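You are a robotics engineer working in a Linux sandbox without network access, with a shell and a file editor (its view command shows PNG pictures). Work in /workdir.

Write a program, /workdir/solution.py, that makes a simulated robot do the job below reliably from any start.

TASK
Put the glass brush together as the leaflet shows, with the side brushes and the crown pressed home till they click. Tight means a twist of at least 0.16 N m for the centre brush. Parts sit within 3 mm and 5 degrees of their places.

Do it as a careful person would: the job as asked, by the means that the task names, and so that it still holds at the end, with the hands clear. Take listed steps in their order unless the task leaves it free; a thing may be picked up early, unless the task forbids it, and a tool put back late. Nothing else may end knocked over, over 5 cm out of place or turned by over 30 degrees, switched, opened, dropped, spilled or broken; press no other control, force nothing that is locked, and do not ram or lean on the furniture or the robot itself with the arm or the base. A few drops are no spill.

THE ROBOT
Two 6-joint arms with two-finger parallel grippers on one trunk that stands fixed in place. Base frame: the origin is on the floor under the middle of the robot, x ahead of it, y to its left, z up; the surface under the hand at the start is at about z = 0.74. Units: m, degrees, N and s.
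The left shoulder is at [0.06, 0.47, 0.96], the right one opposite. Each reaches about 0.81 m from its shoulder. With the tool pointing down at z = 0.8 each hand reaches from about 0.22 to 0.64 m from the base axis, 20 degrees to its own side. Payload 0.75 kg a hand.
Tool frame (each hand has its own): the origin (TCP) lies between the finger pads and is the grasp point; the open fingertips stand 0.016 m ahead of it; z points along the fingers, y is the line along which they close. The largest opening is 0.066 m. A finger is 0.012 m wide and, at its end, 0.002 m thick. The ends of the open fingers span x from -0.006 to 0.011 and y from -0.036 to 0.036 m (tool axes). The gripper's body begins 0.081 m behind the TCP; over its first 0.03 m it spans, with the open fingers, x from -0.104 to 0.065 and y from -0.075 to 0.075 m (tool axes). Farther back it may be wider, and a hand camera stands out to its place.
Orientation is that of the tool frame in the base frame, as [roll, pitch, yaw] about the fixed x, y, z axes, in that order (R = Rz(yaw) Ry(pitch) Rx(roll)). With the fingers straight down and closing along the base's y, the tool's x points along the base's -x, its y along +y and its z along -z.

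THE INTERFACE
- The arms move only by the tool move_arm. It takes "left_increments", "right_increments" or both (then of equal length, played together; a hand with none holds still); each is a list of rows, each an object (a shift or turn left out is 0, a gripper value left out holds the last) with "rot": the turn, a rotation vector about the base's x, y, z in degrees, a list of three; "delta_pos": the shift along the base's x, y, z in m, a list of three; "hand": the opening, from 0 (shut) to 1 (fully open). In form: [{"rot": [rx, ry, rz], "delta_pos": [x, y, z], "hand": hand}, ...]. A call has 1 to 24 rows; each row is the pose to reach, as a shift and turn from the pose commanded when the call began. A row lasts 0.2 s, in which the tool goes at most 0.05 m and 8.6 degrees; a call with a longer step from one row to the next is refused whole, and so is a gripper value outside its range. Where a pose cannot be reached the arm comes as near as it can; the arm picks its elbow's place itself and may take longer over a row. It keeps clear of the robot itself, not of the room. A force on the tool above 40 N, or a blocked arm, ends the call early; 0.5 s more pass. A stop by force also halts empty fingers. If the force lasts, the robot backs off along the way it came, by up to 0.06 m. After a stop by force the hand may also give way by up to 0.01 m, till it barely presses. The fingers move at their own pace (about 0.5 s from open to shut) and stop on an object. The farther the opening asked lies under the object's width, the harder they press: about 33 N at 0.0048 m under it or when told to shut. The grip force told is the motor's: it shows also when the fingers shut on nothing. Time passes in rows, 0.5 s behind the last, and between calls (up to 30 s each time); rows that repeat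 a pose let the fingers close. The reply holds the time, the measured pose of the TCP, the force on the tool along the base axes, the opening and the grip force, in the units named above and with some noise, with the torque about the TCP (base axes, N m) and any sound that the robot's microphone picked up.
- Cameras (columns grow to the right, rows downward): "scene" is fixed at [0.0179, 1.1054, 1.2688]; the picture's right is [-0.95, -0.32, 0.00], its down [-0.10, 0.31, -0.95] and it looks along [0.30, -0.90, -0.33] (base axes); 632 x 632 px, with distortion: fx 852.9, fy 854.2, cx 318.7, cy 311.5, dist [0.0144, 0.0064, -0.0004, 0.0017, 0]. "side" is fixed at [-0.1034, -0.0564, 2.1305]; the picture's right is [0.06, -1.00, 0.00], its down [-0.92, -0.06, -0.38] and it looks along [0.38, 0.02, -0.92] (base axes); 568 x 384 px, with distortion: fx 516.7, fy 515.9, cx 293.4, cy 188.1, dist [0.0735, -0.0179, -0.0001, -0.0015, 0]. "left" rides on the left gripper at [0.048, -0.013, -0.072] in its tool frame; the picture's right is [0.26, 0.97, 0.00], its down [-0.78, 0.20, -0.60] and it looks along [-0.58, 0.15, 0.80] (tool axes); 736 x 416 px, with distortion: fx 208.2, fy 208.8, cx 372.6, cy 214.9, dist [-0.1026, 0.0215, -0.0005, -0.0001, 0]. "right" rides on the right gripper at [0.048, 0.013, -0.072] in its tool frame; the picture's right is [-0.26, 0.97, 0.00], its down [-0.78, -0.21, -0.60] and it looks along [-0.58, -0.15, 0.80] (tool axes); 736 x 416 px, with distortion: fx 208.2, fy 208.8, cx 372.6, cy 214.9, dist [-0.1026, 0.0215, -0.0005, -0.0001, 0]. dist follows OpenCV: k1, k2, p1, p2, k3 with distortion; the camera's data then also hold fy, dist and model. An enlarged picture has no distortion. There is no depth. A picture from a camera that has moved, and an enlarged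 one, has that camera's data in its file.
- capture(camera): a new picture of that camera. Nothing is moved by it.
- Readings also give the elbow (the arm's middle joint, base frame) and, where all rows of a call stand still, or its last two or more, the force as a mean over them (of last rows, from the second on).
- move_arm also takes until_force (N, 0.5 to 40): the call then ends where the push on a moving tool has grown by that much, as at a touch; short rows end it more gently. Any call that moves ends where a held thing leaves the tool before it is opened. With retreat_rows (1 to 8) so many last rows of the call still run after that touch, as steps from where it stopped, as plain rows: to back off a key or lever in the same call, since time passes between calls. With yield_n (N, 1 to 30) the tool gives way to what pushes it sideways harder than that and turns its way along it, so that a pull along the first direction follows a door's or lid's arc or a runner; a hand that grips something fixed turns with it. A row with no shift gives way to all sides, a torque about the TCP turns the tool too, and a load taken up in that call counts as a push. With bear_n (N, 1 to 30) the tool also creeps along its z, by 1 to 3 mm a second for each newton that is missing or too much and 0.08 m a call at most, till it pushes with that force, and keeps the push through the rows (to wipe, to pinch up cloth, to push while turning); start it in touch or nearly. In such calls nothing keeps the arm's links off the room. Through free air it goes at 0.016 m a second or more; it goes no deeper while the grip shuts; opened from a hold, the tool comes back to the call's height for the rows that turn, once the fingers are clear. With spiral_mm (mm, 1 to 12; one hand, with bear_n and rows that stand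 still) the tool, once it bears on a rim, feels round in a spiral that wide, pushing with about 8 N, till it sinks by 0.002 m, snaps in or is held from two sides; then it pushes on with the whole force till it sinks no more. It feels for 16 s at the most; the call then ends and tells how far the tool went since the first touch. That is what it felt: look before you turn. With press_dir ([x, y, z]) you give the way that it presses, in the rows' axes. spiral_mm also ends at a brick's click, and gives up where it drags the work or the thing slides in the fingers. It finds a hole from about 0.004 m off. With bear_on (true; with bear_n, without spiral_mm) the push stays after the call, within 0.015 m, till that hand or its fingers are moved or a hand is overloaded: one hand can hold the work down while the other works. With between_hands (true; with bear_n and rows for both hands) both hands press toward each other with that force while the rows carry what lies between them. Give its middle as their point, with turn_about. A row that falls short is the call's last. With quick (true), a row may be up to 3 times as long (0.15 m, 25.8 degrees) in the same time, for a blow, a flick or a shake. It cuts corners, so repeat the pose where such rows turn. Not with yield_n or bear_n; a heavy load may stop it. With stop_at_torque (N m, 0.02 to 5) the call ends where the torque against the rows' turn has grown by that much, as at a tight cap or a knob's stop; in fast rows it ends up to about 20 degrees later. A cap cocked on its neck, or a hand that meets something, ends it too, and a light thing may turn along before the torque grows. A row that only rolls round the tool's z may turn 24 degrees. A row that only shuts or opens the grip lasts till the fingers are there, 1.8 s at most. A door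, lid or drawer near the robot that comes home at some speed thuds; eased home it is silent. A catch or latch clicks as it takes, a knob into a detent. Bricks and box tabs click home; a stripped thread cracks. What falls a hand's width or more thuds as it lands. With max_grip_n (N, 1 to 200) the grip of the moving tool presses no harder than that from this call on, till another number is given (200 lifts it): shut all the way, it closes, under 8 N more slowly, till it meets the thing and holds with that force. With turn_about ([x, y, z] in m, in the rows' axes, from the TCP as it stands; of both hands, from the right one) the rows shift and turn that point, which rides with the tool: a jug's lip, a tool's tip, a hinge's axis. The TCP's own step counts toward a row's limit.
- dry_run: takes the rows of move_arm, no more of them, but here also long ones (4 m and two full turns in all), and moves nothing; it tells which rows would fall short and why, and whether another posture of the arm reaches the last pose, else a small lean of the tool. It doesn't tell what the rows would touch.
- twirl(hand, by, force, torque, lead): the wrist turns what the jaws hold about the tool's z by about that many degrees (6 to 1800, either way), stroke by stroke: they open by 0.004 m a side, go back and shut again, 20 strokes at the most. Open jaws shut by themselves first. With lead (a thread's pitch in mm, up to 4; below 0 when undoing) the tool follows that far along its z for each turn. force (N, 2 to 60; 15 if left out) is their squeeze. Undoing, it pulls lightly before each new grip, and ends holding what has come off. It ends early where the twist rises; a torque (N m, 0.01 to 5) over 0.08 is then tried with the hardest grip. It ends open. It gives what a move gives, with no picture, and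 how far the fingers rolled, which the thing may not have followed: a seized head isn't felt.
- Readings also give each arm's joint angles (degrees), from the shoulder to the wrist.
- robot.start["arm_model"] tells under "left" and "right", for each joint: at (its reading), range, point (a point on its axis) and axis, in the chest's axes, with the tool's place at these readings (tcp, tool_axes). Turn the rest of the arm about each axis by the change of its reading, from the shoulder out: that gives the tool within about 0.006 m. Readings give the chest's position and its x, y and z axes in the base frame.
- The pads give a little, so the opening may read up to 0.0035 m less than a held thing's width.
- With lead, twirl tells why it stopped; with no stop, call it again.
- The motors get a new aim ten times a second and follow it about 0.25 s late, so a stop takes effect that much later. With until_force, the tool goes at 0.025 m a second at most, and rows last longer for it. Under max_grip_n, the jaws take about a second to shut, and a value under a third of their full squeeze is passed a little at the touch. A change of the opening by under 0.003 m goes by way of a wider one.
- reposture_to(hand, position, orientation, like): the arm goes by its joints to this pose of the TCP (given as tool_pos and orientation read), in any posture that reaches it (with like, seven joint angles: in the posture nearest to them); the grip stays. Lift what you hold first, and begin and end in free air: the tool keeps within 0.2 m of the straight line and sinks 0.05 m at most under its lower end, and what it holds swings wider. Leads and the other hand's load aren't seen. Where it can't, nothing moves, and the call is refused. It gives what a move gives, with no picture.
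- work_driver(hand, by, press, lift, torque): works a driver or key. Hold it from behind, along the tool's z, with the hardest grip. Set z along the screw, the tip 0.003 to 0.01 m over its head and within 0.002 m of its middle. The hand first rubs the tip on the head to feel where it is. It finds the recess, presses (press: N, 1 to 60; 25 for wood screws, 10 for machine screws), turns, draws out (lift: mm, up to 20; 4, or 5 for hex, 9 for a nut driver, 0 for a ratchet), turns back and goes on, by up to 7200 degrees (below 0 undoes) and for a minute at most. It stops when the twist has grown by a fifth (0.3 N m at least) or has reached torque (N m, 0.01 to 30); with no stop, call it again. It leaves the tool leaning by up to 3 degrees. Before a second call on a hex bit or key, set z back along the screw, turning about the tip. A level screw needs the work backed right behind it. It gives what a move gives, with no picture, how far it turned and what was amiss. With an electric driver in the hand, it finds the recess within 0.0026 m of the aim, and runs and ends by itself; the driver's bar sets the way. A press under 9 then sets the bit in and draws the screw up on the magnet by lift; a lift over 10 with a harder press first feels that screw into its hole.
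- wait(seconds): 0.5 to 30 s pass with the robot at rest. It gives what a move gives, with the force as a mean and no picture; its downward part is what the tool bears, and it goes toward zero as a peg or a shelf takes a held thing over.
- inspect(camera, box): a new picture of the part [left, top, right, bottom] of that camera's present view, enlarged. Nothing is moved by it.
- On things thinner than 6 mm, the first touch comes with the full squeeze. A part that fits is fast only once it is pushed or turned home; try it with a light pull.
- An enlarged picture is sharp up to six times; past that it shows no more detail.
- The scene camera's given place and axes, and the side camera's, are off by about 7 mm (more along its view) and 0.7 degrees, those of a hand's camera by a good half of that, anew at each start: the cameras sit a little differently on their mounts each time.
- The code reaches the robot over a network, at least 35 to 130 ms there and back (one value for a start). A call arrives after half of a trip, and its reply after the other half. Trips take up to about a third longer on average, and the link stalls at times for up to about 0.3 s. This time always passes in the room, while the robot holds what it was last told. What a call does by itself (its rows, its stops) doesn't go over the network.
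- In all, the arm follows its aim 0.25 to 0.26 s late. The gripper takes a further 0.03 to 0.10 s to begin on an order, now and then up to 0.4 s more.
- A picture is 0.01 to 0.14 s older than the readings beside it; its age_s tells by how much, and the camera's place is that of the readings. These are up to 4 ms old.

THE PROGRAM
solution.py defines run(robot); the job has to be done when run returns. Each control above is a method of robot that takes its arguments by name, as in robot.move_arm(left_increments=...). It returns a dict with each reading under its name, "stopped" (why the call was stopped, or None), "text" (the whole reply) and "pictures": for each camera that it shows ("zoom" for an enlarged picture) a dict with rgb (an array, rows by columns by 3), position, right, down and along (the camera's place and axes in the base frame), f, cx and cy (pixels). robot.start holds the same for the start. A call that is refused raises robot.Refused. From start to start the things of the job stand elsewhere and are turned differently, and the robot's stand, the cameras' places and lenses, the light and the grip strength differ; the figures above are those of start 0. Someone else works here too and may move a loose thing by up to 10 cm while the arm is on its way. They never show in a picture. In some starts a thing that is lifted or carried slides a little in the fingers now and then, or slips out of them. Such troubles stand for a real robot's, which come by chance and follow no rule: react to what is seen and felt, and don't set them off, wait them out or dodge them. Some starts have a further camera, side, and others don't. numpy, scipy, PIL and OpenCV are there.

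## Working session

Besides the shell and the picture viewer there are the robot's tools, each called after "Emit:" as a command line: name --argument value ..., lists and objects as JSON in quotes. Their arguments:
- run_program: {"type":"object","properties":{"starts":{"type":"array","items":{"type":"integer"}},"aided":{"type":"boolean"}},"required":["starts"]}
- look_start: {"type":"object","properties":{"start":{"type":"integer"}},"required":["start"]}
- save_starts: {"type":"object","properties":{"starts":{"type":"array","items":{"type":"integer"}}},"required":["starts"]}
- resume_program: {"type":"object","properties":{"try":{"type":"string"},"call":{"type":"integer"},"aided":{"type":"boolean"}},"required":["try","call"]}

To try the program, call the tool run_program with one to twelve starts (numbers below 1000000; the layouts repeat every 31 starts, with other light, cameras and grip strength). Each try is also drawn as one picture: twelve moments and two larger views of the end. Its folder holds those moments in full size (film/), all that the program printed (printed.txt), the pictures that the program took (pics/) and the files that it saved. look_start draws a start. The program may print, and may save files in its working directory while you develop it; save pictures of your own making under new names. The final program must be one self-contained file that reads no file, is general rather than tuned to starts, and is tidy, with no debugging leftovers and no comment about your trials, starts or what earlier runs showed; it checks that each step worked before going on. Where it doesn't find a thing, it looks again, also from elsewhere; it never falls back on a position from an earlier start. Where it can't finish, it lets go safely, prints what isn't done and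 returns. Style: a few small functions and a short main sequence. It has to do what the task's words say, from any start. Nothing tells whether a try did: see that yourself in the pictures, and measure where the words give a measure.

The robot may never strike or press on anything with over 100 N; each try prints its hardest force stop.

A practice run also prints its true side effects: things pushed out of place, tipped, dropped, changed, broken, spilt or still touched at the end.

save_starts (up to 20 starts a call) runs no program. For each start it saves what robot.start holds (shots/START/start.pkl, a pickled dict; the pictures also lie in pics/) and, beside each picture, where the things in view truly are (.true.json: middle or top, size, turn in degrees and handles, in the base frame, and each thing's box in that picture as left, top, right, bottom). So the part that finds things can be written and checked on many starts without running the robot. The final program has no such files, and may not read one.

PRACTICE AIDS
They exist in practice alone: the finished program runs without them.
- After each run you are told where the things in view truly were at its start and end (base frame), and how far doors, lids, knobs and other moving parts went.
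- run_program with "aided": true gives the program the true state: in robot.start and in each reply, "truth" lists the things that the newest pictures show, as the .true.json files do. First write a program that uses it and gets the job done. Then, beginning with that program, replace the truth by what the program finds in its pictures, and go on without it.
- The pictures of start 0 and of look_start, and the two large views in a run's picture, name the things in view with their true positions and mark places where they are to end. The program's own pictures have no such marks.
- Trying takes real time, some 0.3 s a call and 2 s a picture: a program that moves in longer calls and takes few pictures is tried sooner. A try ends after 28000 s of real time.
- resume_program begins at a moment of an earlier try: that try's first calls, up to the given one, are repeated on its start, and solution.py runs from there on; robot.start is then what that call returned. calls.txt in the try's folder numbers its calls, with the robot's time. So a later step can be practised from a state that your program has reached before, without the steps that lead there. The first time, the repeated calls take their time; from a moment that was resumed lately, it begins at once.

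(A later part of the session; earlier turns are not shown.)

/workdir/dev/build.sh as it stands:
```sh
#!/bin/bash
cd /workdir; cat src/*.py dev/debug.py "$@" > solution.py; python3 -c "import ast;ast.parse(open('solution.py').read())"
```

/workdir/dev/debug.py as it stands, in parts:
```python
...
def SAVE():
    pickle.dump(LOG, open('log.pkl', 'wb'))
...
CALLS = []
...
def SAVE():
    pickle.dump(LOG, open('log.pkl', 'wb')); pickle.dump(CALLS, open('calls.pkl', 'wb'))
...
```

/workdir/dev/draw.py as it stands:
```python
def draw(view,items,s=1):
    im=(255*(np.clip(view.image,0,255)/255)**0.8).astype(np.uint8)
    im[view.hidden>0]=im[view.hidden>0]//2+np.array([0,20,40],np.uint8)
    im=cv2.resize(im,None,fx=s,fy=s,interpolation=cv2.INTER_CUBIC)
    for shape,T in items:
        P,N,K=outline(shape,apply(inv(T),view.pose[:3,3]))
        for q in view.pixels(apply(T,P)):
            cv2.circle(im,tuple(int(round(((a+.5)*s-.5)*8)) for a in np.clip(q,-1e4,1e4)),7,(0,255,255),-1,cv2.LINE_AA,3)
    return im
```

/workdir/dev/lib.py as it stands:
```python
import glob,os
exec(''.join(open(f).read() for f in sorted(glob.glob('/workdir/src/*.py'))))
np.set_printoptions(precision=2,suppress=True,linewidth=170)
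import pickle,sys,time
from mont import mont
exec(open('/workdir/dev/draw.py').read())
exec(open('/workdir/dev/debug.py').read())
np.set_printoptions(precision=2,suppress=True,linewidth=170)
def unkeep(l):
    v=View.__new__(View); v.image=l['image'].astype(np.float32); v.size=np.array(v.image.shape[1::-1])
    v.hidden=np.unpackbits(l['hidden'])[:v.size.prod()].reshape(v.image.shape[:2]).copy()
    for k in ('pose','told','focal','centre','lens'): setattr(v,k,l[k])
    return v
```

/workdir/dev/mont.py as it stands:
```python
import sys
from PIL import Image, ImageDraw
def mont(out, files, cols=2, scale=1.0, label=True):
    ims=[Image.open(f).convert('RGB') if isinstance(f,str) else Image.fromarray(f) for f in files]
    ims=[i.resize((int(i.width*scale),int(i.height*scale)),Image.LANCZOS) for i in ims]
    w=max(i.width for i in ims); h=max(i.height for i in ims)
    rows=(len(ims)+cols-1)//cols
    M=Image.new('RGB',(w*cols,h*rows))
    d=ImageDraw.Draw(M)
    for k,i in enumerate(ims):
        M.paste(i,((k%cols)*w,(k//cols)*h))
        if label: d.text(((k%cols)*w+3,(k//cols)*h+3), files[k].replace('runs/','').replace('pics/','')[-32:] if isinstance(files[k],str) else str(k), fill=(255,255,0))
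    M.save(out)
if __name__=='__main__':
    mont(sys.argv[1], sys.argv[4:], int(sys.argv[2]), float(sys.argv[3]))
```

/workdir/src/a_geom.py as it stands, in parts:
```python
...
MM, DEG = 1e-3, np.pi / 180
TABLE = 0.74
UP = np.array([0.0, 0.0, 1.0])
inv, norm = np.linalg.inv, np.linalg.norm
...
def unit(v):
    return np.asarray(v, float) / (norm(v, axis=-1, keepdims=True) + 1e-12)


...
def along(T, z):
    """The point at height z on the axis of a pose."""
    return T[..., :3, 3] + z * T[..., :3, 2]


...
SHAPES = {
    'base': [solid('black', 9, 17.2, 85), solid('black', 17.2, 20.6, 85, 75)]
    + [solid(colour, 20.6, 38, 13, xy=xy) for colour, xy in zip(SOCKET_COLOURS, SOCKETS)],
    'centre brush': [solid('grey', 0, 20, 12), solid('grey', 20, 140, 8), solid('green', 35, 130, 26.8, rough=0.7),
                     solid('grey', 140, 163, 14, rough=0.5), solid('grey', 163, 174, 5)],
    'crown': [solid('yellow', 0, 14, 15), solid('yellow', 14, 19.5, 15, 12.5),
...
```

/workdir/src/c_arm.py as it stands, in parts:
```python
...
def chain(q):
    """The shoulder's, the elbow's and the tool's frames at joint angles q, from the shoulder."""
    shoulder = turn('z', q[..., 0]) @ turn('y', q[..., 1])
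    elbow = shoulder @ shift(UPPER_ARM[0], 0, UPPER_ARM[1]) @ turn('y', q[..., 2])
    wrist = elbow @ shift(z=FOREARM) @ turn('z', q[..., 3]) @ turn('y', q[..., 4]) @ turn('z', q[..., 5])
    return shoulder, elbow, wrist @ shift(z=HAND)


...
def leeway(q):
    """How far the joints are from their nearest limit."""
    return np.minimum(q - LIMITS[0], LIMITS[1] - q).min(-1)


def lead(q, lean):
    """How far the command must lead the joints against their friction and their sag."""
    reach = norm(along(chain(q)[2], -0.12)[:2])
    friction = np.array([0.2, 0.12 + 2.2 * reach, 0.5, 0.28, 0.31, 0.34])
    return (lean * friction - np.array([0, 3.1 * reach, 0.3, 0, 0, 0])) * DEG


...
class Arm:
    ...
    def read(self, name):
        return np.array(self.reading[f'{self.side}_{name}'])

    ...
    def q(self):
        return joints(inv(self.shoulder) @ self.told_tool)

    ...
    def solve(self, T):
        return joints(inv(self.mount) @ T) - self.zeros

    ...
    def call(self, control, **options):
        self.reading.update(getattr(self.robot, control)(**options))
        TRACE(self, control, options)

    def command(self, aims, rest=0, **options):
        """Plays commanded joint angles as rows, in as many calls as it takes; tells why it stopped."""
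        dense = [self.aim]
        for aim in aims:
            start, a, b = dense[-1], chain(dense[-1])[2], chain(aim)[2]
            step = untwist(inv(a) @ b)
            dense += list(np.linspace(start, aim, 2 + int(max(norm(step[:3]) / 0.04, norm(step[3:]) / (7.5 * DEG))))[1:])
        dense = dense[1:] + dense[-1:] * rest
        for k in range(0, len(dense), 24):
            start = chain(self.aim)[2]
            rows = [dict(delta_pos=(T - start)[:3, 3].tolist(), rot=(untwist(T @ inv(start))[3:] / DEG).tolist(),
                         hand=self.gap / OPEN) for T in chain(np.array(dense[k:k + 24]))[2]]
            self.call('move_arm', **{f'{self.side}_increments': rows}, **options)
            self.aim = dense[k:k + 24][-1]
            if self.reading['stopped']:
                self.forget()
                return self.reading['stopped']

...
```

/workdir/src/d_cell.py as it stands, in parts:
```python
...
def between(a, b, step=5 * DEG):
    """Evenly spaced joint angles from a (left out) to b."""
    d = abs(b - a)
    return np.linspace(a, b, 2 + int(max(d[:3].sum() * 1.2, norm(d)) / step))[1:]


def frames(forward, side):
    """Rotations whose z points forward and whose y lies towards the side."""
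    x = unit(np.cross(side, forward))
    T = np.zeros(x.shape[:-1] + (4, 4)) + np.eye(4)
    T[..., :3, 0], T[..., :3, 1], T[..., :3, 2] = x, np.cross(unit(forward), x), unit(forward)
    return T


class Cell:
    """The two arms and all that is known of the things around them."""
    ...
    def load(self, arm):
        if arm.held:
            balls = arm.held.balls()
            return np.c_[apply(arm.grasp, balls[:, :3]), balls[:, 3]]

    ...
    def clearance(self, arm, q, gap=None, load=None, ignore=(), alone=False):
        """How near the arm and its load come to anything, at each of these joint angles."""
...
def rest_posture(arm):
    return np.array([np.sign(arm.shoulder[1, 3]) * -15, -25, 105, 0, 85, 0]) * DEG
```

```bash
cd /workdir; cat > dev/show.py <<'E'
from lib import *
run,tags=sys.argv[1],sys.argv[2].split(',')
ims=[]
for l in pickle.load(open(f'runs/{run}/log.pkl','rb')):
    if l['tag'] in tags or tags==['all']:
        v=unkeep(l); ims.append(draw(v,[(SHAPES[l['name']],l['place'])] if 'place' in l else []))
a=sys.argv[3:]
if len(a)>2: ims=eval('ims['+a[2]+']')
mont('/tmp/a.png',ims,int(a[0]) if a else 2,float(a[1]) if len(a)>1 else 1)
print(len(ims))
E
python3 dev/show.py 009_start0 all 2 1 :8
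python3 - <<'E'
import pickle,numpy as np
np.set_printoptions(precision=2,suppress=True,linewidth=200)
C=pickle.load(open('/workdir/runs/009_start0/calls.pkl','rb'))
p=None
for c in C:
    if c['side']!='right': continue
    print(c['t'],'dq',np.degrees(c['q']-p) if p is not None else '', 'lag',np.degrees(c['aim']-c['q']),'lean',c['lean'].round(1))
    p=c['q']
print(C[-4]['text'])
E
```

```text
8
11.0 dq  lag [ 35.04  32.79 -22.52   0.79   3.5   50.08] lean [-1. -1.  1. -1. -1. -1.]
11.8 dq [ 0.02  0.   -0.   -0.01 -0.    0.02] lag [-0.22 -1.41  0.2  -0.27 -0.31 -0.36] lean [0. 0. 0. 0. 0. 0.]
17.2 dq [-21.33  53.8  -23.02  54.12   3.13 -32.2 ] lag [ 21.31 -54.56  22.72 -54.11  -3.13  32.17] lean [-1.  1. -1.  1.  1. -1.]
20.0 dq [ -9.13  22.56  -9.48  22.86   1.11 -13.5 ] lag [  8.74 -22.84   8.94 -22.35  -0.97  12.78] lean [-1.  1. -1.  1.  1. -1.]
20.7 dq [-0.01 -0.01  0.01  0.02 -0.02 -0.19] lag [-0.19 -0.33 -0.81  0.26  0.33 -0.15] lean [0. 0. 0. 0. 0. 0.]
26.4 dq [ 47.52  -8.78 -15.35 -75.17   8.62  67.31] lag [-47.51   7.2   15.05  75.14  -8.6  -67.12] lean [ 1.  1.  1. -1. -1.  1.]
30.4 dq [ 28.63   7.99   6.38 -63.27  -4.52  33.7 ] lag [-28.3  -10.58  -7.25  62.83   5.09 -33.29] lean [ 1.  1.  1. -1. -1.  1.]
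31.1 dq [-0.01  0.05 -0.01 -0.02 -0.13 -0.23] lag [ 0.21 -0.14 -0.35 -0.26  0.42  0.57] lean [0. 0. 0. 0. 0. 0.]
36.1 dq [-37.19  -1.63 -26.23  66.9    1.31   7.02] lag [ 37.2   -0.05  25.94 -66.88  -1.18  -6.78] lean [-1.  1. -1.  1.  1.  1.]
36.9 dq [-0.   -0.11  0.27  0.   -0.16  0.09] lag [-0.2  -0.99 -1.07  0.28  0.47  0.25] lean [0. 0. 0. 0. 0. 0.]
38.1 dq [-0.03 -0.54  5.42  0.06 -4.16 -0.33] lag [ 0.03 -1.1  -5.99 -0.06  4.32  0.24] lean [-1. -1.  1.  1. -1. -1.]
39.0 dq [-0.03 -0.01 -2.63 -0.19  2.12  0.98] lag [-0.19 -3.08  2.83  0.47 -2.43 -1.32] lean [-1.  -1.  -1.   0.4  1.   1. ]
40.0 dq [ 0.01 -0.14  1.96  0.15 -1.62 -1.33] lag [-0.19 -3.07 -2.76  0.15  1.93  1.67] lean [-0.6 -1.   1.   1.  -1.  -1. ]
41.1 dq [ 0.03  0.86  2.19 -0.01 -2.83  0.98] lag [-0.14 -3.96 -1.99  0.29  2.52 -1.32] lean [-0.1  1.   1.   1.  -1.   1. ]
42.1 dq [-0.02 -0.75  0.47  0.05 -0.23 -0.3 ] lag [-0.01  0.36 -0.27  0.28 -0.08  0.64] lean [-0.7 -1.   1.   1.  -1.  -1. ]
43.1 dq [ 0.04  0.87 -1.02 -0.07  0.72 -0.34] lag [-0.18 -3.97  1.22  0.34 -1.03  0.  ] lean [-0.6  1.  -1.   0.9  1.  -1. ]
44.5 dq [-0.01 -0.01  0.04 -0.   -0.03 -0.01] lag [-0.15 -0.37 -0.84  0.33  0.34 -0.33] lean [-0.6  1.  -1.   0.9  1.  -1. ]
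46.4 dq [ -0.06  -0.07 -11.64   0.01  11.35   0.5 ] lag [ -0.09  -0.31  10.8    0.31 -11.01  -0.83] lean [-1.  1. -1.  1.  1.  1.]
48.8 dq [19.86 -3.88  3.8  -0.02  0.74  5.64] lag [-20.06   3.94  -4.6    0.35  -0.43  -5.3 ] lean [ 1. -1.  1.  1.  1.  1.]
49.6 dq [-0.06  0.1  -0.73 -0.11 -0.16 -0.13] lag [ 0.26 -3.13  0.93  0.5   0.47  0.47] lean [0. 0. 0. 0. 0. 0.]
50.7 dq [-0.59  0.36  3.69  0.24 -3.96  0.11] lag [ 0.65 -2.16 -3.26 -0.14  4.12  0.02] lean [-1.  1.  1.  1. -1.  1.]
51.7 dq [ 0.63 -0.23  0.39 -0.23  0.94 -0.01] lag [-0.83 -0.14 -0.19  0.51 -1.25  0.35] lean [ 1.  -1.   1.   0.1  1.   0.6]
52.5 dq [ 0.02 -0.08  0.15 -0.05 -0.49 -0.29] lag [ 0.18 -2.96  0.05  0.27  0.8   0.48] lean [0. 0. 0. 0. 0. 0.]
67.5 dq [  1.84  -7.6   14.47  -2.26 -11.34 -97.67] lag [ -1.86   5.97 -14.92   2.31  11.84  97.96] lean [ 1. -1.  1.  1. -1. -1.]
68.5 dq [ 0.35 -0.3   0.76 -0.17 -0.23  0.65] lag [-0.15 -2.65 -0.56 -0.42 -0.08 -0.99] lean [ 1. -1.  1. -1. -1.  1.]
69.4 dq [ 0.06 -0.01  0.07 -0.36 -0.03  0.09] lag [ 0.14 -2.93  0.13  0.08 -0.28  0.25] lean [ 1. -1.  1. -1. -1.  1.]
70.4 dq [ 0.07 -0.21  0.55 -0.67 -0.37  0.02] lag [ 0.13 -2.81 -0.35  0.39 -0.16  0.32] lean [ 1. -1.  1. -1. -1.  1.]
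71.4 dq [ 0.05 -0.11  1.13  0.53 -1.19  0.37] lag [ 0.15 -2.82 -0.93 -0.81  0.88 -0.03] lean [ 0.2  1.   1.   1.  -1.   1. ]
72.4 dq [-0.1   0.67 -1.72 -0.35  1.31 -0.54] lag [ 0.05 -0.74  1.92  0.63 -1.62  0.88] lean [-1.  1. -1. -1.  1. -1.]
106.0 dq [-0.01  0.39 -8.01 -0.35  8.35 84.75] lag [ -0.19  -0.75   7.21   0.07  -8.04 -85.09] lean [-1.  1. -1. -1.  1. -1.]
110.5 dq [-0.01 -0.08  0.23 -0.03 -0.3  -0.01] lag [ -0.18  -0.67   6.97   0.09  -7.75 -85.08] lean [-1.  1. -1. -1.  1. -1.]
112.7 dq [ 0.01  0.03 -0.11 -0.    0.08  0.01] lag [ -0.19  -0.7    7.08   0.09  -7.83 -85.08] lean [-1.  1. -1. -1.  1. -1.]
114.8 dq [-0.01  0.03 -0.09  0.    0.06 -0.01] lag [ -0.18  -0.73   7.17   0.09  -7.89 -85.08] lean [-1.  1. -1. -1.  1. -1.]
t: 106.0
left_tool_pos: [0.4908, 0.1237, 0.9406]
left_orientation: [-111.8, 30.2, 160.9]
left_force: [3.8, -0.4, 0.5]
left_moment: [0.03, 0.02, -0.04]
left_width: 0.0661
left_gripper_force: 0.1
left_joint angles: [19.2, 37.1, 0.0, 84.8, 79.4, 70.7, -60.3]
left_elbow: [0.276, 0.395, 1.163]
right_tool_pos: [0.4302, -0.0821, 0.9828]
right_orientation: [178.3, 0.0, 170.6]
right_force: [-10.8, -11.1, -5.4]
right_moment: [0.18, -0.28, 0.04]
right_width: 0.0661
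right_gripper_force: 0.1
right_joint angles: [46.0, 38.2, 0.0, 47.3, 1.0, 93.1, 55.4]
right_elbow: [0.221, -0.3031, 1.1589]
chest position: [-0.0002, 0.0, 0.9599]
chest axes: [[1.0, 0.0, 0.0], [0.0, 1.0, 0.0], [0.0, 0.0, 1.0]]
stopped: the force on the tool changed by as much as was asked; the commanded pose is now the measured one
fingers rolled: 180.0
strokes: 2
```

View /tmp/a.png

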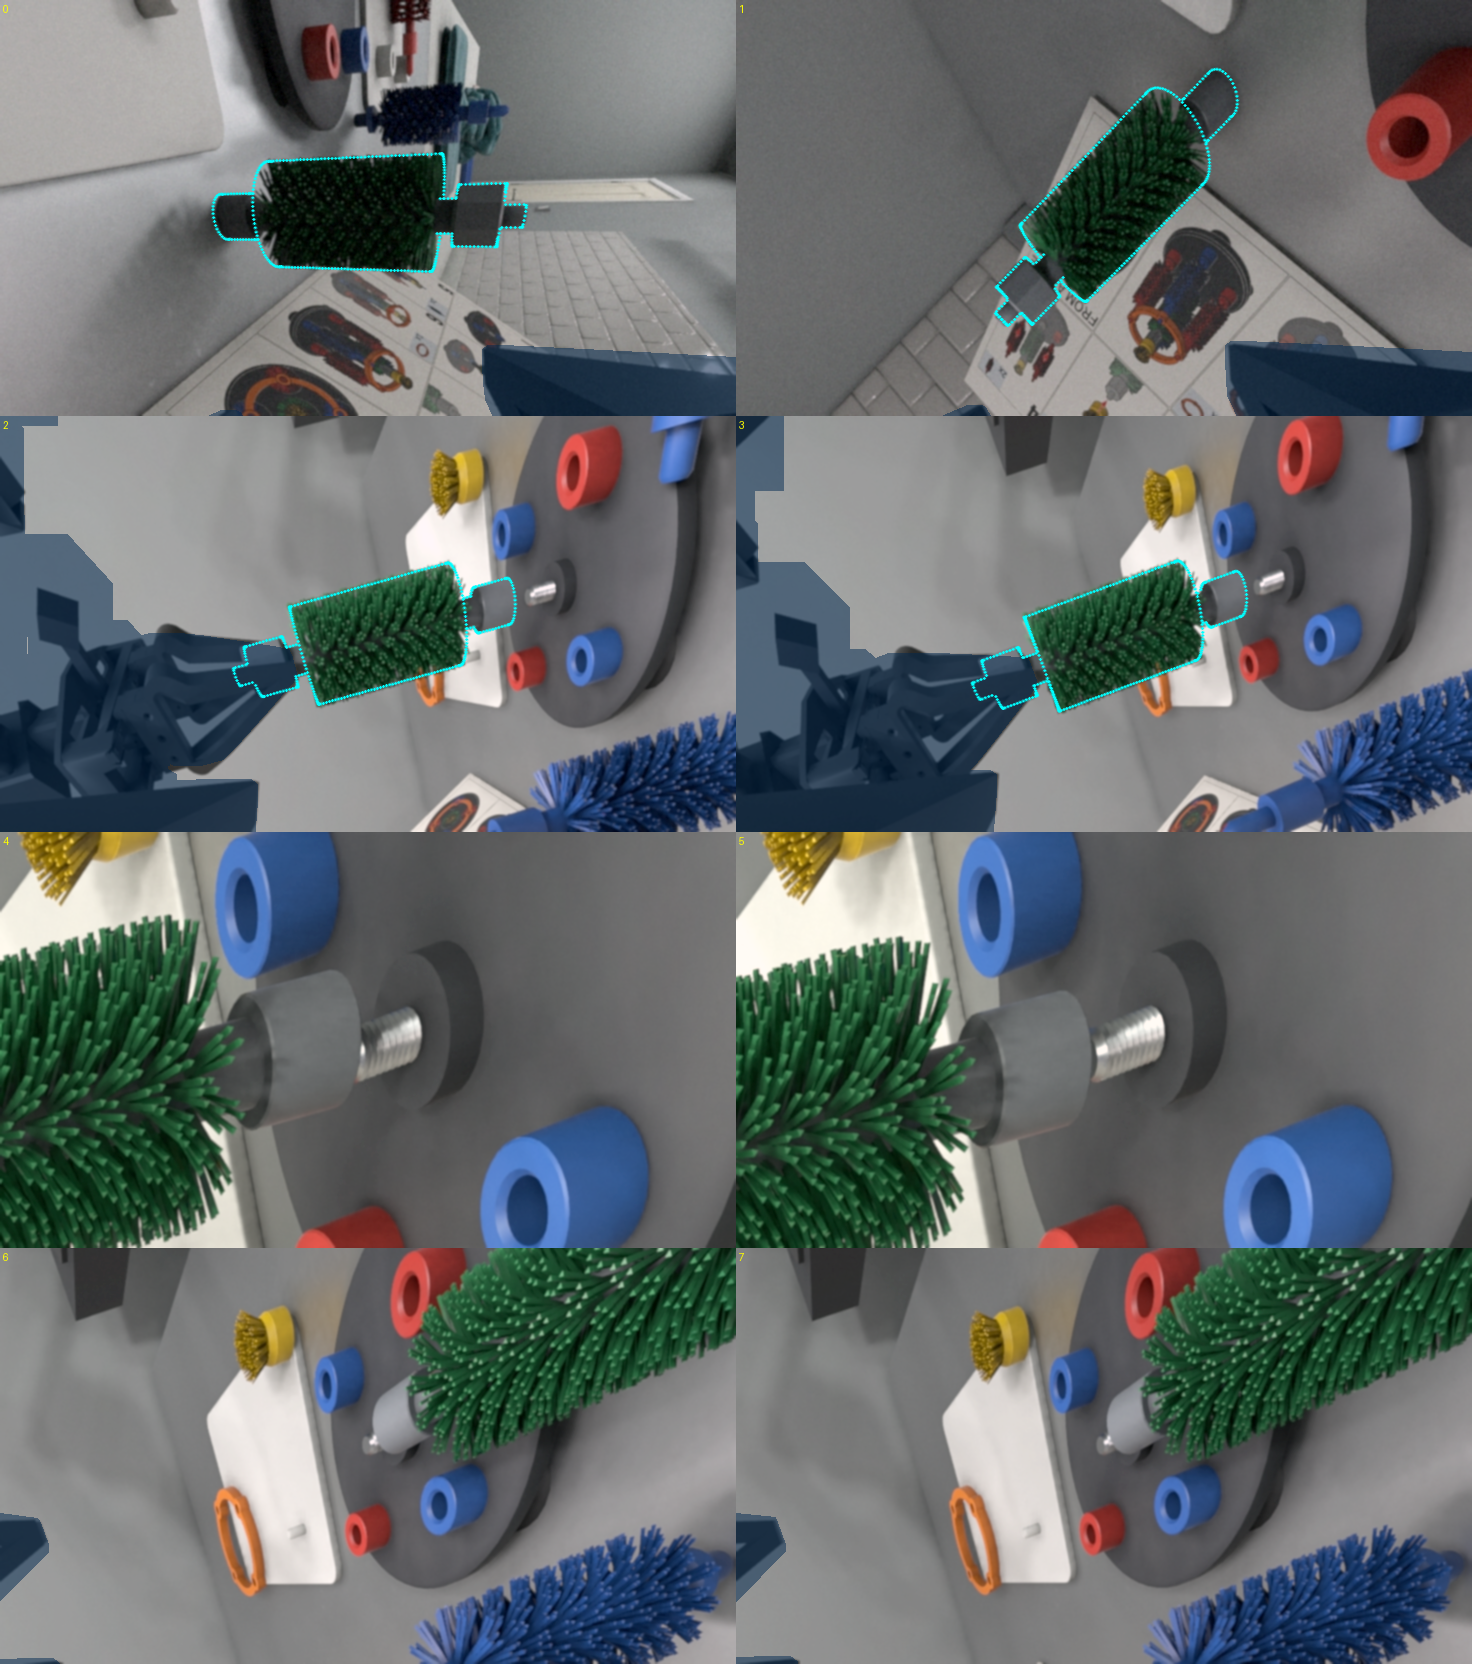

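```bash
cd /workdir; cat runs/006_start2/printed.txt | cut -c1-170 | head -40; cat > dev/x3.py <<'E'
def run(robot):
    try:
        cell=Cell(robot); L,R=cell.arms; cell.floor=TABLE+0.2; rng=np.random.default_rng(int(abs(robot.start['left_tool_pos'][0])*1e4))
        for arm in cell.arms: arm.command(between(arm.aim,rest_posture(arm)),1)
        for arm in cell.arms:
            s=np.sign(arm.shoulder[1,3]); n=0
            while n<7:
                p=rng.uniform([0.25,-0.15,0.99],[0.6,0.5,1.05])*[1,s,1]
                f=unit(unit(p-arm.shoulder[:3,3])*rng.uniform(0,1.5)+rng.normal(0,0.4,3)-UP)
                T=frames(f,rng.normal(0,1,3)); T[:3,3]=p; q=arm.solve(T)
                if leeway(q)<8*DEG or cell.clearance(arm,between(arm.q,q)).min()<0.03: continue
                n+=1
                arm.command(between(arm.aim,q+lead(q,0)),1); CALLS[-1]['tag']='big'
                for k in range(22):
                    w=lead(arm.q,1)-lead(arm.q,0)
                    if k%4==3: d=arm.q+lead(arm.q,0)
                    elif k%4==0: d=arm.q+lead(arm.q,0)+rng.choice([-1,1],6)*(w*rng.uniform(0.5,1.1,6)+rng.uniform(0,0.5,6)*DEG)
                    else: d=arm.aim+np.sign(arm.aim-arm.q-lead(arm.q,0))*rng.uniform(0,0.5,6)*DEG
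                    d=np.where(abs(d-q-lead(q,0))>5*DEG,q+lead(q,0),d)
                    arm.command([d],1)
            arm.command(between(arm.aim,rest_posture(arm)),1)
    except Exception: traceback.print_exc()
    SAVE()
E
python3 - <<'E'
s=open('/workdir/src/c_arm.py').read()
s=s.replace("""            self.call('move_arm', **{f'{self.side}_increments': rows}, **options)
            self.aim = dense[k:k + 24][-1]
""","""            self.aim = dense[k:k + 24][-1]
            self.call('move_arm', **{f'{self.side}_increments': rows}, **options)
""")
open('/workdir/src/c_arm.py','w').write(s)
E
dev/build.sh dev/x3.py
```

```text
arr t 6.3 lag [-0.05  0.91  0.02 -1.66 -0.86  0.92] q [ 0.05 -0.91 -0.02  1.66  0.86 -0.92] mm [-5.   1.6  6.9] F [1.8, 2.6, 5.4]
  w t 7.4 lag [ 0.04  0.82 -0.02 -1.63 -0.84  1.07] q [-0.04 -0.82  0.02  1.63  0.84 -1.07] mm [-4.5  0.9  5.9] F [0.5, 1.3, 4.8]
  w t 9.0 lag [ 0.05  0.75  0.   -1.63 -0.9   1.08] q [-0.05 -0.75 -0.    1.63  0.9  -1.08] mm [-4.5  0.8  5.4] F [0.4, -0.4, 4.8]
  w t 12.7 lag [ 0.09  0.69 -0.2  -1.45 -0.53  1.09] q [-0.09 -0.69  0.2   1.45  0.53 -1.09] mm [-3.8  0.3  4.1] F [2.8, 1.1, 3.5]
  w t 23.3 lag [ 0.1   0.59 -0.41 -1.31 -0.41  1.01] q [-0.1  -0.59  0.41  1.31  0.41 -1.01] mm [-4.  -0.5  2. ] F [0.0, -0.9, 1.8]
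  w t 53.9 lag [ 0.15  0.42 -0.56 -1.35 -0.19  1.08] q [-0.15 -0.42  0.56  1.35  0.19 -1.08] mm [-3.8 -0.8 -0.1] F [-1.0, -0.1, -0.4]
arr t 57.0 lag [ 0.51 -1.74 -0.04 -1.14 -0.65  1.19] q [-0.51  1.74  0.04  1.14  0.65 -1.19] mm [ -0.9  -3.1 -16.3] F [2.9, 2.7, -3.8]
  w t 58.1 lag [ 0.49 -1.58 -0.07 -1.37 -0.59  1.24] q [-0.49  1.58  0.07  1.37  0.59 -1.24] mm [ -1.3  -2.5 -15. ] F [4.8, 4.2, -2.6]
  w t 59.8 lag [ 0.51 -1.56  0.01 -1.38 -0.59  1.27] q [-0.51  1.56 -0.01  1.38  0.59 -1.27] mm [ -0.9  -2.3 -14.3] F [4.2, 4.8, -2.8]
  w t 63.4 lag [ 0.51 -1.43 -0.11 -1.39 -0.4   1.27] q [-0.51  1.43  0.11  1.39  0.4  -1.27] mm [ -0.9  -2.2 -13.7] F [5.0, 4.5, -2.2]
  w t 74.0 lag [ 0.5  -1.17 -0.06 -1.4  -0.3   1.27] q [-0.5   1.17  0.06  1.4   0.3  -1.27] mm [ -0.5  -1.7 -11. ] F [3.5, 4.5, -2.1]
  w t 104.7 lag [ 0.46 -0.73 -0.01 -1.39 -0.3   1.23] q [-0.46  0.73  0.01  1.39  0.3  -1.23] mm [-0.4 -1.2 -6.8] F [1.9, 2.5, -0.6]
s1 t 105.5 lag [ 0.58 -0.43  0.26 -1.07  0.05  1.25] q [-0.28  0.73  0.04  1.37  0.25 -0.95] mm [-1.5 -0.1 -7. ] F [6.7, 5.3, 2.2]
s2 t 106.3 lag [ 0.49 -0.14  0.29 -1.09 -0.08  1.41] q [ 0.11  0.74  0.31  1.69  0.68 -0.81] mm [-6.4  1.  -9.3] F [4.1, 3.7, 1.4]
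s3 t 107.2 lag [ 0.49  0.16  0.1  -1.2   0.01  1.54] q [ 0.41  0.74  0.8   2.1   0.89 -0.64] mm [-11.2   1.4 -12.6] F [2.0, 2.6, 2.9]
s4 t 108.0 lag [ 0.56  0.44  0.09 -1.1   0.07  1.1 ] q [0.64 0.76 1.11 2.3  1.13 0.1 ] mm [-14.7   1.5 -15. ] F [2.4, 1.4, 2.6]
s5 t 108.9 lag [ 0.46  0.66 -0.15 -0.79  0.22  0.83] q [1.04 0.84 1.65 2.29 1.28 0.67] mm [-19.5   1.5 -19.2] F [-0.6, -1.0, 1.7]
s6 t 109.7 lag [ 0.69  0.74 -0.21 -1.06  0.4   1.25] q [1.11 1.06 2.01 2.86 1.4  0.55] mm [-22.7   1.3 -23.3] F [1.4, 1.3, 3.9]
s7 t 110.5 lag [ 0.63  0.68 -0.04 -1.38  0.13  1.23] q [1.47 1.42 2.14 3.48 1.97 0.87] mm [-28.    2.6 -27.7] F [-0.5, 0.2, 2.3]
s8 t 111.4 lag [ 0.6   0.85 -0.27 -1.25  0.22  1.31] q [1.8  1.55 2.67 3.65 2.18 1.09] mm [-32.9   2.2 -32.2] F [1.7, -0.1, 2.6]
s7 t 112.2 lag [ 0.23  0.48 -0.55 -1.06 -0.25  0.79] q [1.87 1.62 2.65 3.16 2.35 1.31] mm [-32.8   1.4 -32.9] F [-2.1, -2.9, 0.7]
s6 t 113.1 lag [ 0.26  0.2  -0.87 -1.42 -0.07  0.96] q [1.54 1.6  2.67 3.22 1.87 0.84] mm [-29.8   0.6 -32.3] F [-2.3, -0.1, 0.9]
s5 t 113.9 lag [ 0.35 -0.12 -1.08 -1.75  0.04  1.07] q [1.15 1.62 2.58 3.25 1.46 0.43] mm [-26.2  -0.3 -31.5] F [-4.0, -2.1, -0.8]
s4 t 114.7 lag [ 0.24 -0.4  -1.03 -1.4  -0.18  1.27] q [ 0.96  1.6   2.23  2.6   1.38 -0.07] mm [-22.3  -1.1 -29.2] F [-5.0, -4.3, -2.7]
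s3 t 115.8 lag [ 0.39 -0.7  -0.9  -1.68 -0.53  1.47] q [ 0.51  1.6   1.8   2.58  1.43 -0.57] mm [-18.   -2.3 -26.7] F [-3.8, -2.5, -4.6]
s2 t 116.8 lag [ 0.38 -0.91 -0.72 -1.5  -0.51  1.5 ] q [ 0.22  1.51  1.32  2.1   1.11 -0.9 ] mm [-12.8  -2.4 -22.7] F [-2.8, -3.0, -3.8]
s1 t 117.9 lag [ 0.39 -1.24 -0.47 -1.48 -0.64  1.64] q [-0.09  1.54  0.77  1.78  0.94 -1.34] mm [ -7.9  -2.5 -19.4] F [-1.4, -0.9, -5.4]
s0 t 118.9 lag [ 0.43 -1.54 -0.46 -1.98 -0.75  1.79] q [-0.43  1.54  0.46  1.98  0.75 -1.79] mm [ -4.6  -2.7 -17.3] F [-2.8, -0.7, -4.7]
s-1 t 119.9 lag [ 0.38 -1.51 -0.73 -1.79 -0.51  1.67] q [-0.68  1.21  0.43  1.49  0.21 -1.97] mm [ -0.7  -3.8 -13.5] F [1.3, 1.7, -4.2]
s-2 t 121.1 lag [ 0.29 -1.56 -0.61 -1.57 -0.46  1.64] q [-0.89  0.96  0.01  0.97 -0.14 -2.24] mm [ 3.9 -3.8 -8.2] F [0.5, 0.6, -6.6]
s-3 t 122.3 lag [ 0.51 -1.48 -0.8  -2.05 -0.36  1.84] q [-1.41  0.58 -0.1   1.15 -0.54 -2.74] mm [ 8.2 -5.5 -3.6] F [-0.7, -0.3, -6.3]
s-4 t 123.3 lag [ 0.37 -1.57 -0.67 -1.89 -0.56  1.69] q [-1.57  0.37 -0.53  0.69 -0.64 -2.89] mm [11.7 -5.7  1.1] F [-0.2, -0.4, -5.4]
dith t 130.0 lag [ 0.51 -0.44 -0.18 -1.65 -0.33  1.81] q [-0.51  0.44  0.18  1.65  0.33 -1.81] mm [-1.2 -1.6 -5.4] F [2.6, 3.2, 1.4]
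  w t 135.6 lag [ 0.53 -0.4  -0.26 -1.66 -0.29  1.84] q [-0.53  0.4   0.26  1.66  0.29 -1.84] mm [-1.3 -1.9 -5.5] F [2.1, 1.9, 0.0]
dith t 142.1 lag [ 0.52 -0.34 -0.82 -1.41  0.03  1.48] q [-0.52  0.34  0.82  1.41 -0.03 -1.48] mm [-2.2 -3.6 -8.1] F [1.3, 0.0, -1.0]
  w t 147.7 lag [ 0.51 -0.22 -0.86 -1.47  0.14  1.61] q [-0.51  0.22  0.86  1.47 -0.14 -1.61] mm [-2.2 -3.3 -7.1] F [1.8, 1.2, -1.4]
```

Emit:
run_program --starts '[0,3,5]'

```text
start 0: the simulator could not run this start; take another

start 3: the program ran to its end; ended at 437 s after 340 calls; force stops 0; side effects: none; picture: runs/010_start3/film.png
truly, at the start (base frame, m): brush base middle [0.405, -0.11, 0.763], turned -90.0 degrees; guide ring middle [0.337, -0.546, 0.752], turned -36.0 degrees; centre brush middle [0.413, -0.315, 0.835], turned 1.0 degrees; crown brush middle [0.462, -0.238, 0.759], turned 109.0 degrees; side brush middle [0.416, 0.244, 0.819], turned -63.0 degrees; side brush middle [0.467, 0.164, 0.771], turned -30.0 degrees; side brush middle [0.467, 0.041, 0.77], turned 158.0 degrees; side brush middle [0.354, 0.023, 0.819], turned -21.0 degrees; side brush board middle [0.385, 0.14, 0.753], turned -90.0 degrees; centre brush board middle [0.387, -0.411, 0.752], turned -105.0 degrees; glass brush leaflet middle [0.677, -0.2, 0.873], turned -82.0 degrees
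truly, at the end (base frame, m): brush base middle [0.405, -0.11, 0.763], turned -90.0 degrees; guide ring middle [0.337, -0.546, 0.752], turned -36.0 degrees; centre brush middle [0.413, -0.315, 0.835], turned 1.0 degrees; crown brush middle [0.462, -0.238, 0.759], turned 109.0 degrees; side brush middle [0.416, 0.244, 0.819], turned -63.0 degrees; side brush middle [0.467, 0.164, 0.771], turned -30.0 degrees; side brush middle [0.467, 0.041, 0.77], turned 158.0 degrees; side brush middle [0.354, 0.023, 0.819], turned -21.0 degrees; centre brush board middle [0.387, -0.411, 0.752], turned -105.0 degrees

start 5: the program ran to its end; ended at 456 s after 340 calls; force stops 0; side effects: none; picture: runs/010_start5/film.png
truly, at the start (base frame, m): brush base middle [0.355, -0.06, 0.763], turned -90.0 degrees; guide ring middle [0.359, -0.392, 0.754], turned 67.0 degrees; centre brush middle [0.442, -0.201, 0.827], turned 101.0 degrees; crown brush middle [0.272, -0.192, 0.759], turned 44.0 degrees; side brush middle [0.44, 0.151, 0.819], turned -19.0 degrees; side brush middle [0.448, 0.283, 0.819], turned -53.0 degrees; side brush middle [0.302, 0.064, 0.819], turned 81.0 degrees; side brush middle [0.351, 0.283, 0.771], turned 102.0 degrees; glass brush leaflet middle [0.642, -0.095, 0.873], turned -85.0 degrees; centre brush board middle [0.389, -0.389, 0.752], turned -105.0 degrees; side brush board middle [0.338, 0.202, 0.753], turned -88.0 degrees
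truly, at the end (base frame, m): brush base middle [0.355, -0.06, 0.763], turned -90.0 degrees; guide ring middle [0.359, -0.392, 0.754], turned 67.0 degrees; centre brush middle [0.442, -0.201, 0.827], turned 101.0 degrees; crown brush middle [0.272, -0.192, 0.759], turned 44.0 degrees; side brush middle [0.44, 0.151, 0.819], turned -19.0 degrees; side brush middle [0.448, 0.283, 0.819], turned -53.0 degrees; side brush middle [0.302, 0.064, 0.819], turned 81.0 degrees; side brush middle [0.351, 0.283, 0.771], turned 102.0 degrees; centre brush board middle [0.389, -0.389, 0.752], turned -105.0 degrees; side brush board middle [0.338, 0.202, 0.753], turned -88.0 degrees
```

```bash
cd /workdir; cat > dev/t7.py <<'E'
from lib import *
import matplotlib; matplotlib.use('Agg'); import matplotlib.pyplot as plt
E
python3 dev/t7.py; cat > dev/t7.py <<'E'
from lib import *
C=pickle.load(open('runs/010_start3/calls.pkl','rb'))
C=[c for c in C if c['side']=='left']
i0=[i for i,c in enumerate(C) if c.get('tag')]
for i in range(i0[1],i0[1]+23):
    c,p=C[i],C[i-1]
    print('dc',((c['aim']-p['aim'])/DEG).round(2),'dq',((c['q']-p['q'])/DEG).round(2),'u',((c['aim']-c['q']-lead(c['q'],0))/DEG).round(2))
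print(c['q']/DEG,(lead(c['q'],1)-lead(c['q'],0))/DEG)
E
python3 dev/t7.py
```

```text
dc [ 16.68  22.1  -26.88 -35.88  -2.96   7.84] dq [ 16.55  22.13 -26.69 -35.86  -3.19   8.2 ] u [ 0.25  1.25 -1.07 -0.14  0.13 -0.15]
dc [-0.64 -2.62  0.25 -0.57  0.42  0.52] dq [-0.17 -0.49 -0.   -1.16  0.08  0.92] u [-0.23 -0.89 -0.83  0.44  0.47 -0.55]
dc [-0.04 -0.41 -0.13  0.14  0.46 -0.03] dq [-0.08 -0.14 -0.14  0.41  0.83 -0.12] u [-0.19 -1.16 -0.82  0.17  0.1  -0.46]
dc [-0.12 -0.02 -0.39  0.33  0.01 -0.24] dq [ 0.01 -0.21 -0.44  0.1   0.28 -0.12] u [-0.32 -0.96 -0.78  0.4  -0.17 -0.58]
dc [ 0.32  0.96  0.78 -0.4   0.17  0.58] dq [-0.06 -0.01  0.28 -0.04 -0.14 -0.01] u [ 0.06  0.01 -0.28  0.04  0.14  0.01]
dc [-0.49  1.53 -0.29  0.61  0.65 -0.69] dq [-0.23  0.48  0.01  0.65  0.86 -0.27] u [-0.2   1.06 -0.57 -0.01 -0.07 -0.41]
dc [-0.22  0.23 -0.25 -0.07 -0.12 -0.28] dq [-0.19  0.16 -0.13  0.11 -0.1  -0.21] u [-0.23  1.14 -0.69 -0.19 -0.09 -0.48]
dc [-0.08  0.24 -0.26 -0.49 -0.43 -0.14] dq [-0.17  0.28 -0.21 -0.46 -0.27 -0.5 ] u [-0.14  1.11 -0.74 -0.22 -0.24 -0.12]
dc [ 0.14 -1.11  0.74  0.22  0.24  0.12] dq [-0.01  0.01  0.03 -0.   -0.04  0.  ] u [ 0.01 -0.01 -0.03  0.    0.04 -0.  ]
dc [-0.61 -1.23  0.8   0.33  0.64  0.38] dq [-0.31 -0.06  0.81  0.26  0.66  0.47] u [-0.29 -1.19 -0.04  0.07  0.01 -0.08]
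dc [-0.31 -0.16 -0.44  0.26  0.32 -0.46] dq [-0.37 -0.15 -0.15  0.26  0.56 -0.29] u [-0.23 -1.19 -0.33  0.07 -0.23 -0.26]
dc [-0.38 -0.32 -0.24  0.42 -0.23 -0.2 ] dq [-0.31 -0.4   0.06  0.3  -0.07 -0.27] u [-0.31 -1.12 -0.64  0.19 -0.39 -0.19]
dc [ 0.31  1.12  0.64 -0.19  0.39  0.19] dq [-0.07 -0.03  0.31  0.04 -0.21 -0.  ] u [ 0.07  0.03 -0.31 -0.04  0.21  0.  ]
dc [-0.59 -1.1  -0.18 -0.31  0.1   0.19] dq [-0.25  0.03 -0.06 -0.43  0.3   0.5 ] u [-0.27 -1.1  -0.42  0.08  0.01 -0.31]
dc [-0.16 -0.07 -0.48  0.4   0.05 -0.17] dq [-0.07 -0.02 -0.56  0.09  0.46 -0.06] u [-0.36 -1.14 -0.34  0.39 -0.41 -0.41]
dc [-0.27 -0.08 -0.4   0.25 -0.2  -0.49] dq [-0.48 -0.   -0.06  0.41 -0.31 -0.39] u [-0.16 -1.22 -0.68  0.23 -0.3  -0.5 ]
dc [ 0.16  1.22  0.68 -0.23  0.3   0.5 ] dq [-0.03 -0.03  0.07  0.09  0.02 -0.06] u [ 0.03  0.03 -0.07 -0.09 -0.02  0.06]
dc [-0.4   1.67  0.48 -0.57 -0.38  0.46] dq [-0.18  0.79  0.19 -0.47 -0.02  0.47] u [-0.2   0.91  0.22 -0.19 -0.38  0.06]
dc [-0.18  0.03  0.33 -0.23 -0.08  0.16] dq [-0.42 -0.03  0.31 -0.01 -0.3  -0.  ] u [ 0.04  0.97  0.25 -0.41 -0.15  0.22]
dc [ 0.01  0.42  0.14 -0.48 -0.38  0.03] dq [-0.02  0.47  0.01 -0.53 -0.06  0.1 ] u [ 0.07  0.92  0.38 -0.37 -0.47  0.15]
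dc [-0.07 -0.92 -0.38  0.37  0.47 -0.15] dq [ 0.03 -0.03  0.18 -0.28  0.02  0.2 ] u [-0.03  0.03 -0.18  0.28 -0.02 -0.2 ]
dc [-0.21  1.17  0.92 -0.78 -0.47 -0.09] dq [-0.02  0.21  0.41 -0.37 -0.06 -0.17] u [-0.21  0.99  0.33 -0.13 -0.43 -0.12]
dc [-0.18  0.11  0.03 -0.33 -0.49 -0.15] dq [-0.18  0.14  0.15 -0.14 -0.38  0.11] u [-0.21  0.96  0.21 -0.33 -0.54 -0.39]
[ -6.15  12.07  87.88 -23.53  49.6  -48.93] [0.2  1.13 0.5  0.28 0.31 0.34]Traceback (most recent call last):
  File "/workdir/dev/t7.py", line 2, in <module>
    import matplotlib; matplotlib.use('Agg'); import matplotlib.pyplot as plt
    ^^^^^^^^^^^^^^^^^
ModuleNotFoundError: No module named 'matplotlib'
```

```bash
cd /workdir; sed -n 30,34p runs/010_start3/calls.txt | cut -c1-400; cat > dev/t7.py <<'E'
from lib import *
for run in ('010_start3','010_start5'):
  for side in ('left','right'):
    C=[c for c in pickle.load(open(f'runs/{run}/calls.pkl','rb')) if c['side']==side]
    i0=[i for i,c in enumerate(C) if c.get('tag')]
    res=[]
    for i in i0:
        S=C[i:i+23]; q=np.array([c['q'] for c in S]); a=np.array([c['aim'] for c in S]); u=(a-q)[1:]/DEG; dq=np.diff(q,axis=0)/DEG
        out=[];E=np.full(u.shape,np.nan)
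        for j in range(6):
            m=abs(dq[:,j])>0.12; s=np.sign(dq[m,j])
            x=np.linalg.lstsq(np.c_[s,np.ones(m.sum())],u[m,j],rcond=None)[0]; E[m,j]=u[m,j]-np.c_[s,np.ones(m.sum())]@x
            out.append(np.r_[x,np.nanstd(E[:,j])])
        out=np.array(out); res.append(E)
        print(run[-1],side[0],'reach %.2f'%norm(along(chain(q[0])[2],-0.12)[:2]),'w',out[:,0],'b',out[:,1],'sd',out[:,2])
    E=np.vstack(res); print(np.ma.corrcoef(np.ma.masked_invalid(E).T).round(1).tolist())
E
python3 dev/t7.py
```

```text
30 50.4 s move_arm
31 51.4 s move_arm
32 52.4 s move_arm
33 53.4 s move_arm
34 54.4 s move_arm
3 l reach 0.16 w [-0.1   0.53  0.3   0.05 -0.06  0.03] b [ 0.19 -0.74 -0.67 -0.13 -0.22  0.97] sd [0.15 0.19 0.13 0.18 0.26 0.21]
3 l reach 0.46 w [0.1  1.04 0.32 0.09 0.02 0.06] b [-0.1  -1.44 -0.59  0.03 -0.13 -0.28] sd [0.09 0.1  0.23 0.21 0.21 0.19]
3 l reach 0.60 w [ 0.17  1.27  0.07 -0.1   0.09  0.16] b [ 0.11 -1.57 -0.9  -0.64 -0.17  0.66] sd [0.05 0.54 0.32 0.46 0.34 0.54]
3 l reach 0.34 w [0.15 0.23 0.24 0.08 0.24 0.08] b [-0.06 -0.69 -0.37  0.45  0.16  0.14] sd [0.07 0.09 0.13 0.13 0.13 0.13]
3 l reach 0.13 w [-0.08  0.13  0.42 -0.01  0.13 -0.3 ] b [ 0.33 -0.13 -1.21 -0.4   0.71  0.32] sd [0.52 0.07 0.12 0.39 0.2  0.47]
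3 l reach 0.45 w [0.14 1.05 0.34 0.03 0.01 0.14] b [ 0.04 -1.66 -0.4   0.09  0.03  0.12] sd [0.09 0.11 0.25 0.11 0.18 0.19]
3 l reach 0.47 w [0.1  1.12 0.13 0.13 0.14 0.11] b [ 0.05 -1.66 -0.6   0.22  0.01  0.1 ] sd [0.05 0.11 0.18 0.11 0.18 0.19]
[[1.0, -0.0, 0.2, -0.7, -0.3, 0.5], [-0.0, 1.0, -0.6, 0.1, 0.7, 0.0], [0.2, -0.6, 1.0, 0.1, -0.5, -0.1], [-0.7, 0.1, 0.1, 1.0, 0.0, -0.8], [-0.3, 0.7, -0.5, 0.0, 1.0, 0.0], [0.5, 0.0, -0.1, -0.8, 0.0, 1.0]]
3 r reach 0.31 w [0.15 0.72 0.45 0.11 0.17 0.11] b [ 0.31 -1.14 -0.73 -0.07  0.38  0.52] sd [0.07 0.15 0.08 0.09 0.11 0.17]
3 r reach 0.38 w [ 0.12  0.95  0.37  0.06  0.17 -0.03] b [-0.1  -1.15 -0.81  0.41  0.63 -0.24] sd [0.1  0.15 0.12 0.2  0.21 0.24]
3 r reach 0.58 w [0.15 1.25 0.19 0.01 0.06 0.05] b [ 0.03 -1.83 -0.45  0.09 -0.27 -0.14] sd [0.09 0.13 0.32 0.2  0.2  0.28]
3 r reach 0.57 w [ 0.15  1.19 -0.05  0.06 -0.08  0.04] b [-0.05 -1.95 -0.46  0.3  -0.2  -0.23] sd [0.08 0.16 0.24 0.22 0.24 0.16]
3 r reach 0.25 w [ 0.19  0.6  -0.3   0.18  0.27  0.17] b [ 0.21 -0.6  -0.3  -0.16  1.02 -0.18] sd [0.22 0.06 0.13 0.19 0.19 0.28]
3 r reach 0.50 w [ 0.15  0.74  0.03  0.03 -0.03  0.15] b [ 0.15 -1.62 -0.49 -0.33  0.13  0.12] sd [0.08 0.54 0.46 0.07 0.31 0.09]
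3 r reach 0.56 w [ 0.17  1.34  0.17  0.09  0.15 -0.  ] b [ 0.18 -1.84 -0.45 -0.48 -0.08  0.37] sd [0.09 0.19 0.29 0.19 0.27 0.2 ]
[[1.0, 0.1, -0.2, -0.6, 0.2, 0.5], [0.1, 1.0, -0.3, 0.1, 0.6, 0.1], [-0.2, -0.3, 1.0, 0.0, -0.5, -0.2], [-0.6, 0.1, 0.0, 1.0, 0.2, -0.7], [0.2, 0.6, -0.5, 0.2, 1.0, 0.1], [0.5, 0.1, -0.2, -0.7, 0.1, 1.0]]
5 l reach 0.35 w [ 0.1   0.77  0.32 -0.2   0.14 -0.09] b [ 0.13 -1.07 -0.99  0.65  0.9  -0.83] sd [0.13 0.09 0.15 0.38 0.13 0.42]
5 l reach 0.54 w [ 0.11  1.23  0.17  0.08  0.01 -0.05] b [ 0.08 -2.01 -0.16 -0.33 -0.27  0.32] sd [0.06 0.08 0.16 0.22 0.19 0.25]
5 l reach 0.56 w [0.07 1.09 0.24 0.05 0.05 0.02] b [ 0.22 -1.81 -0.37 -0.49  0.01  0.53] sd [0.08 0.13 0.28 0.22 0.28 0.21]
5 l reach 0.20 w [0.07 0.6  0.35 0.1  0.29 0.02] b [ 0.5  -0.44 -0.91 -0.6   0.72  0.53] sd [0.17 0.1  0.09 0.19 0.12 0.32]
5 l reach 0.51 w [0.12 0.84 0.12 0.02 0.14 0.12] b [-0.13 -1.45 -1.34  0.42  0.94  0.19] sd [0.09 0.56 0.34 0.08 0.2  0.16]
5 l reach 0.49 w [ 0.03  0.97  0.26 -0.32  0.17 -0.21] b [-0.07 -1.91 -0.16 -0.33 -0.35  0.09] sd [0.09 0.24 0.14 0.38 0.24 0.42]
5 l reach 0.48 w [0.12 1.17 0.2  0.06 0.03 0.07] b [-0.04 -1.66 -0.57  0.28  0.4  -0.17] sd [0.09 0.1  0.26 0.09 0.09 0.11]
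[[1.0, 0.2, 0.0, -0.4, 0.3, 0.4], [0.2, 1.0, -0.4, 0.2, 0.1, -0.1], [0.0, -0.4, 1.0, -0.2, -0.3, 0.2], [-0.4, 0.2, -0.2, 1.0, -0.1, -0.8], [0.3, 0.1, -0.3, -0.1, 1.0, 0.2], [0.4, -0.1, 0.2, -0.8, 0.2, 1.0]]
5 r reach 0.59 w [ 0.13  1.22  0.36 -0.11  0.16 -0.1 ] b [-0.19 -1.86 -0.74  1.23  0.4  -1.07] sd [0.07 0.11 0.22 0.26 0.25 0.32]
5 r reach 0.35 w [0.09 0.79 0.15 0.07 0.33 0.1 ] b [ 0.17 -1.17 -0.57 -0.41  0.31  0.37] sd [0.08 0.1  0.19 0.08 0.26 0.17]
5 r reach 0.30 w [ 0.05  0.73  0.48 -0.04  0.21 -0.03] b [-0.14 -0.63 -1.23  0.46  0.92 -0.57] sd [0.16 0.07 0.17 0.23 0.25 0.25]
5 r reach 0.34 w [0.   0.67 0.27 0.02 0.03 0.03] b [-0.33 -1.09 -0.67  1.3   0.12 -1.35] sd [0.07 0.1  0.12 0.39 0.15 0.47]
5 r reach 0.36 w [0.19 0.84 0.37 0.08 0.25 0.2 ] b [-0.21 -1.37 -0.5   0.34  0.22 -0.09] sd [0.06 0.07 0.11 0.08 0.12 0.17]
5 r reach 0.37 w [0.04 0.83 0.38 0.1  0.19 0.09] b [-0.18 -0.99 -0.96  0.34  0.85 -0.26] sd [0.05 0.1  0.06 0.11 0.15 0.11]
5 r reach 0.65 w [ 0.09  0.56  0.23 -0.23  0.09 -0.23] b [-0.03 -1.26 -1.06 -0.84  0.93  1.01] sd [0.07 0.37 0.33 0.35 0.27 0.27]
[[1.0, -0.2, 0.1, -0.4, 0.1, 0.4], [-0.2, 1.0, -0.7, 0.1, 0.6, -0.2], [0.1, -0.7, 1.0, 0.1, -0.6, -0.2], [-0.4, 0.1, 0.1, 1.0, 0.0, -0.9], [0.1, 0.6, -0.6, 0.0, 1.0, 0.1], [0.4, -0.2, -0.2, -0.9, 0.1, 1.0]]
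```

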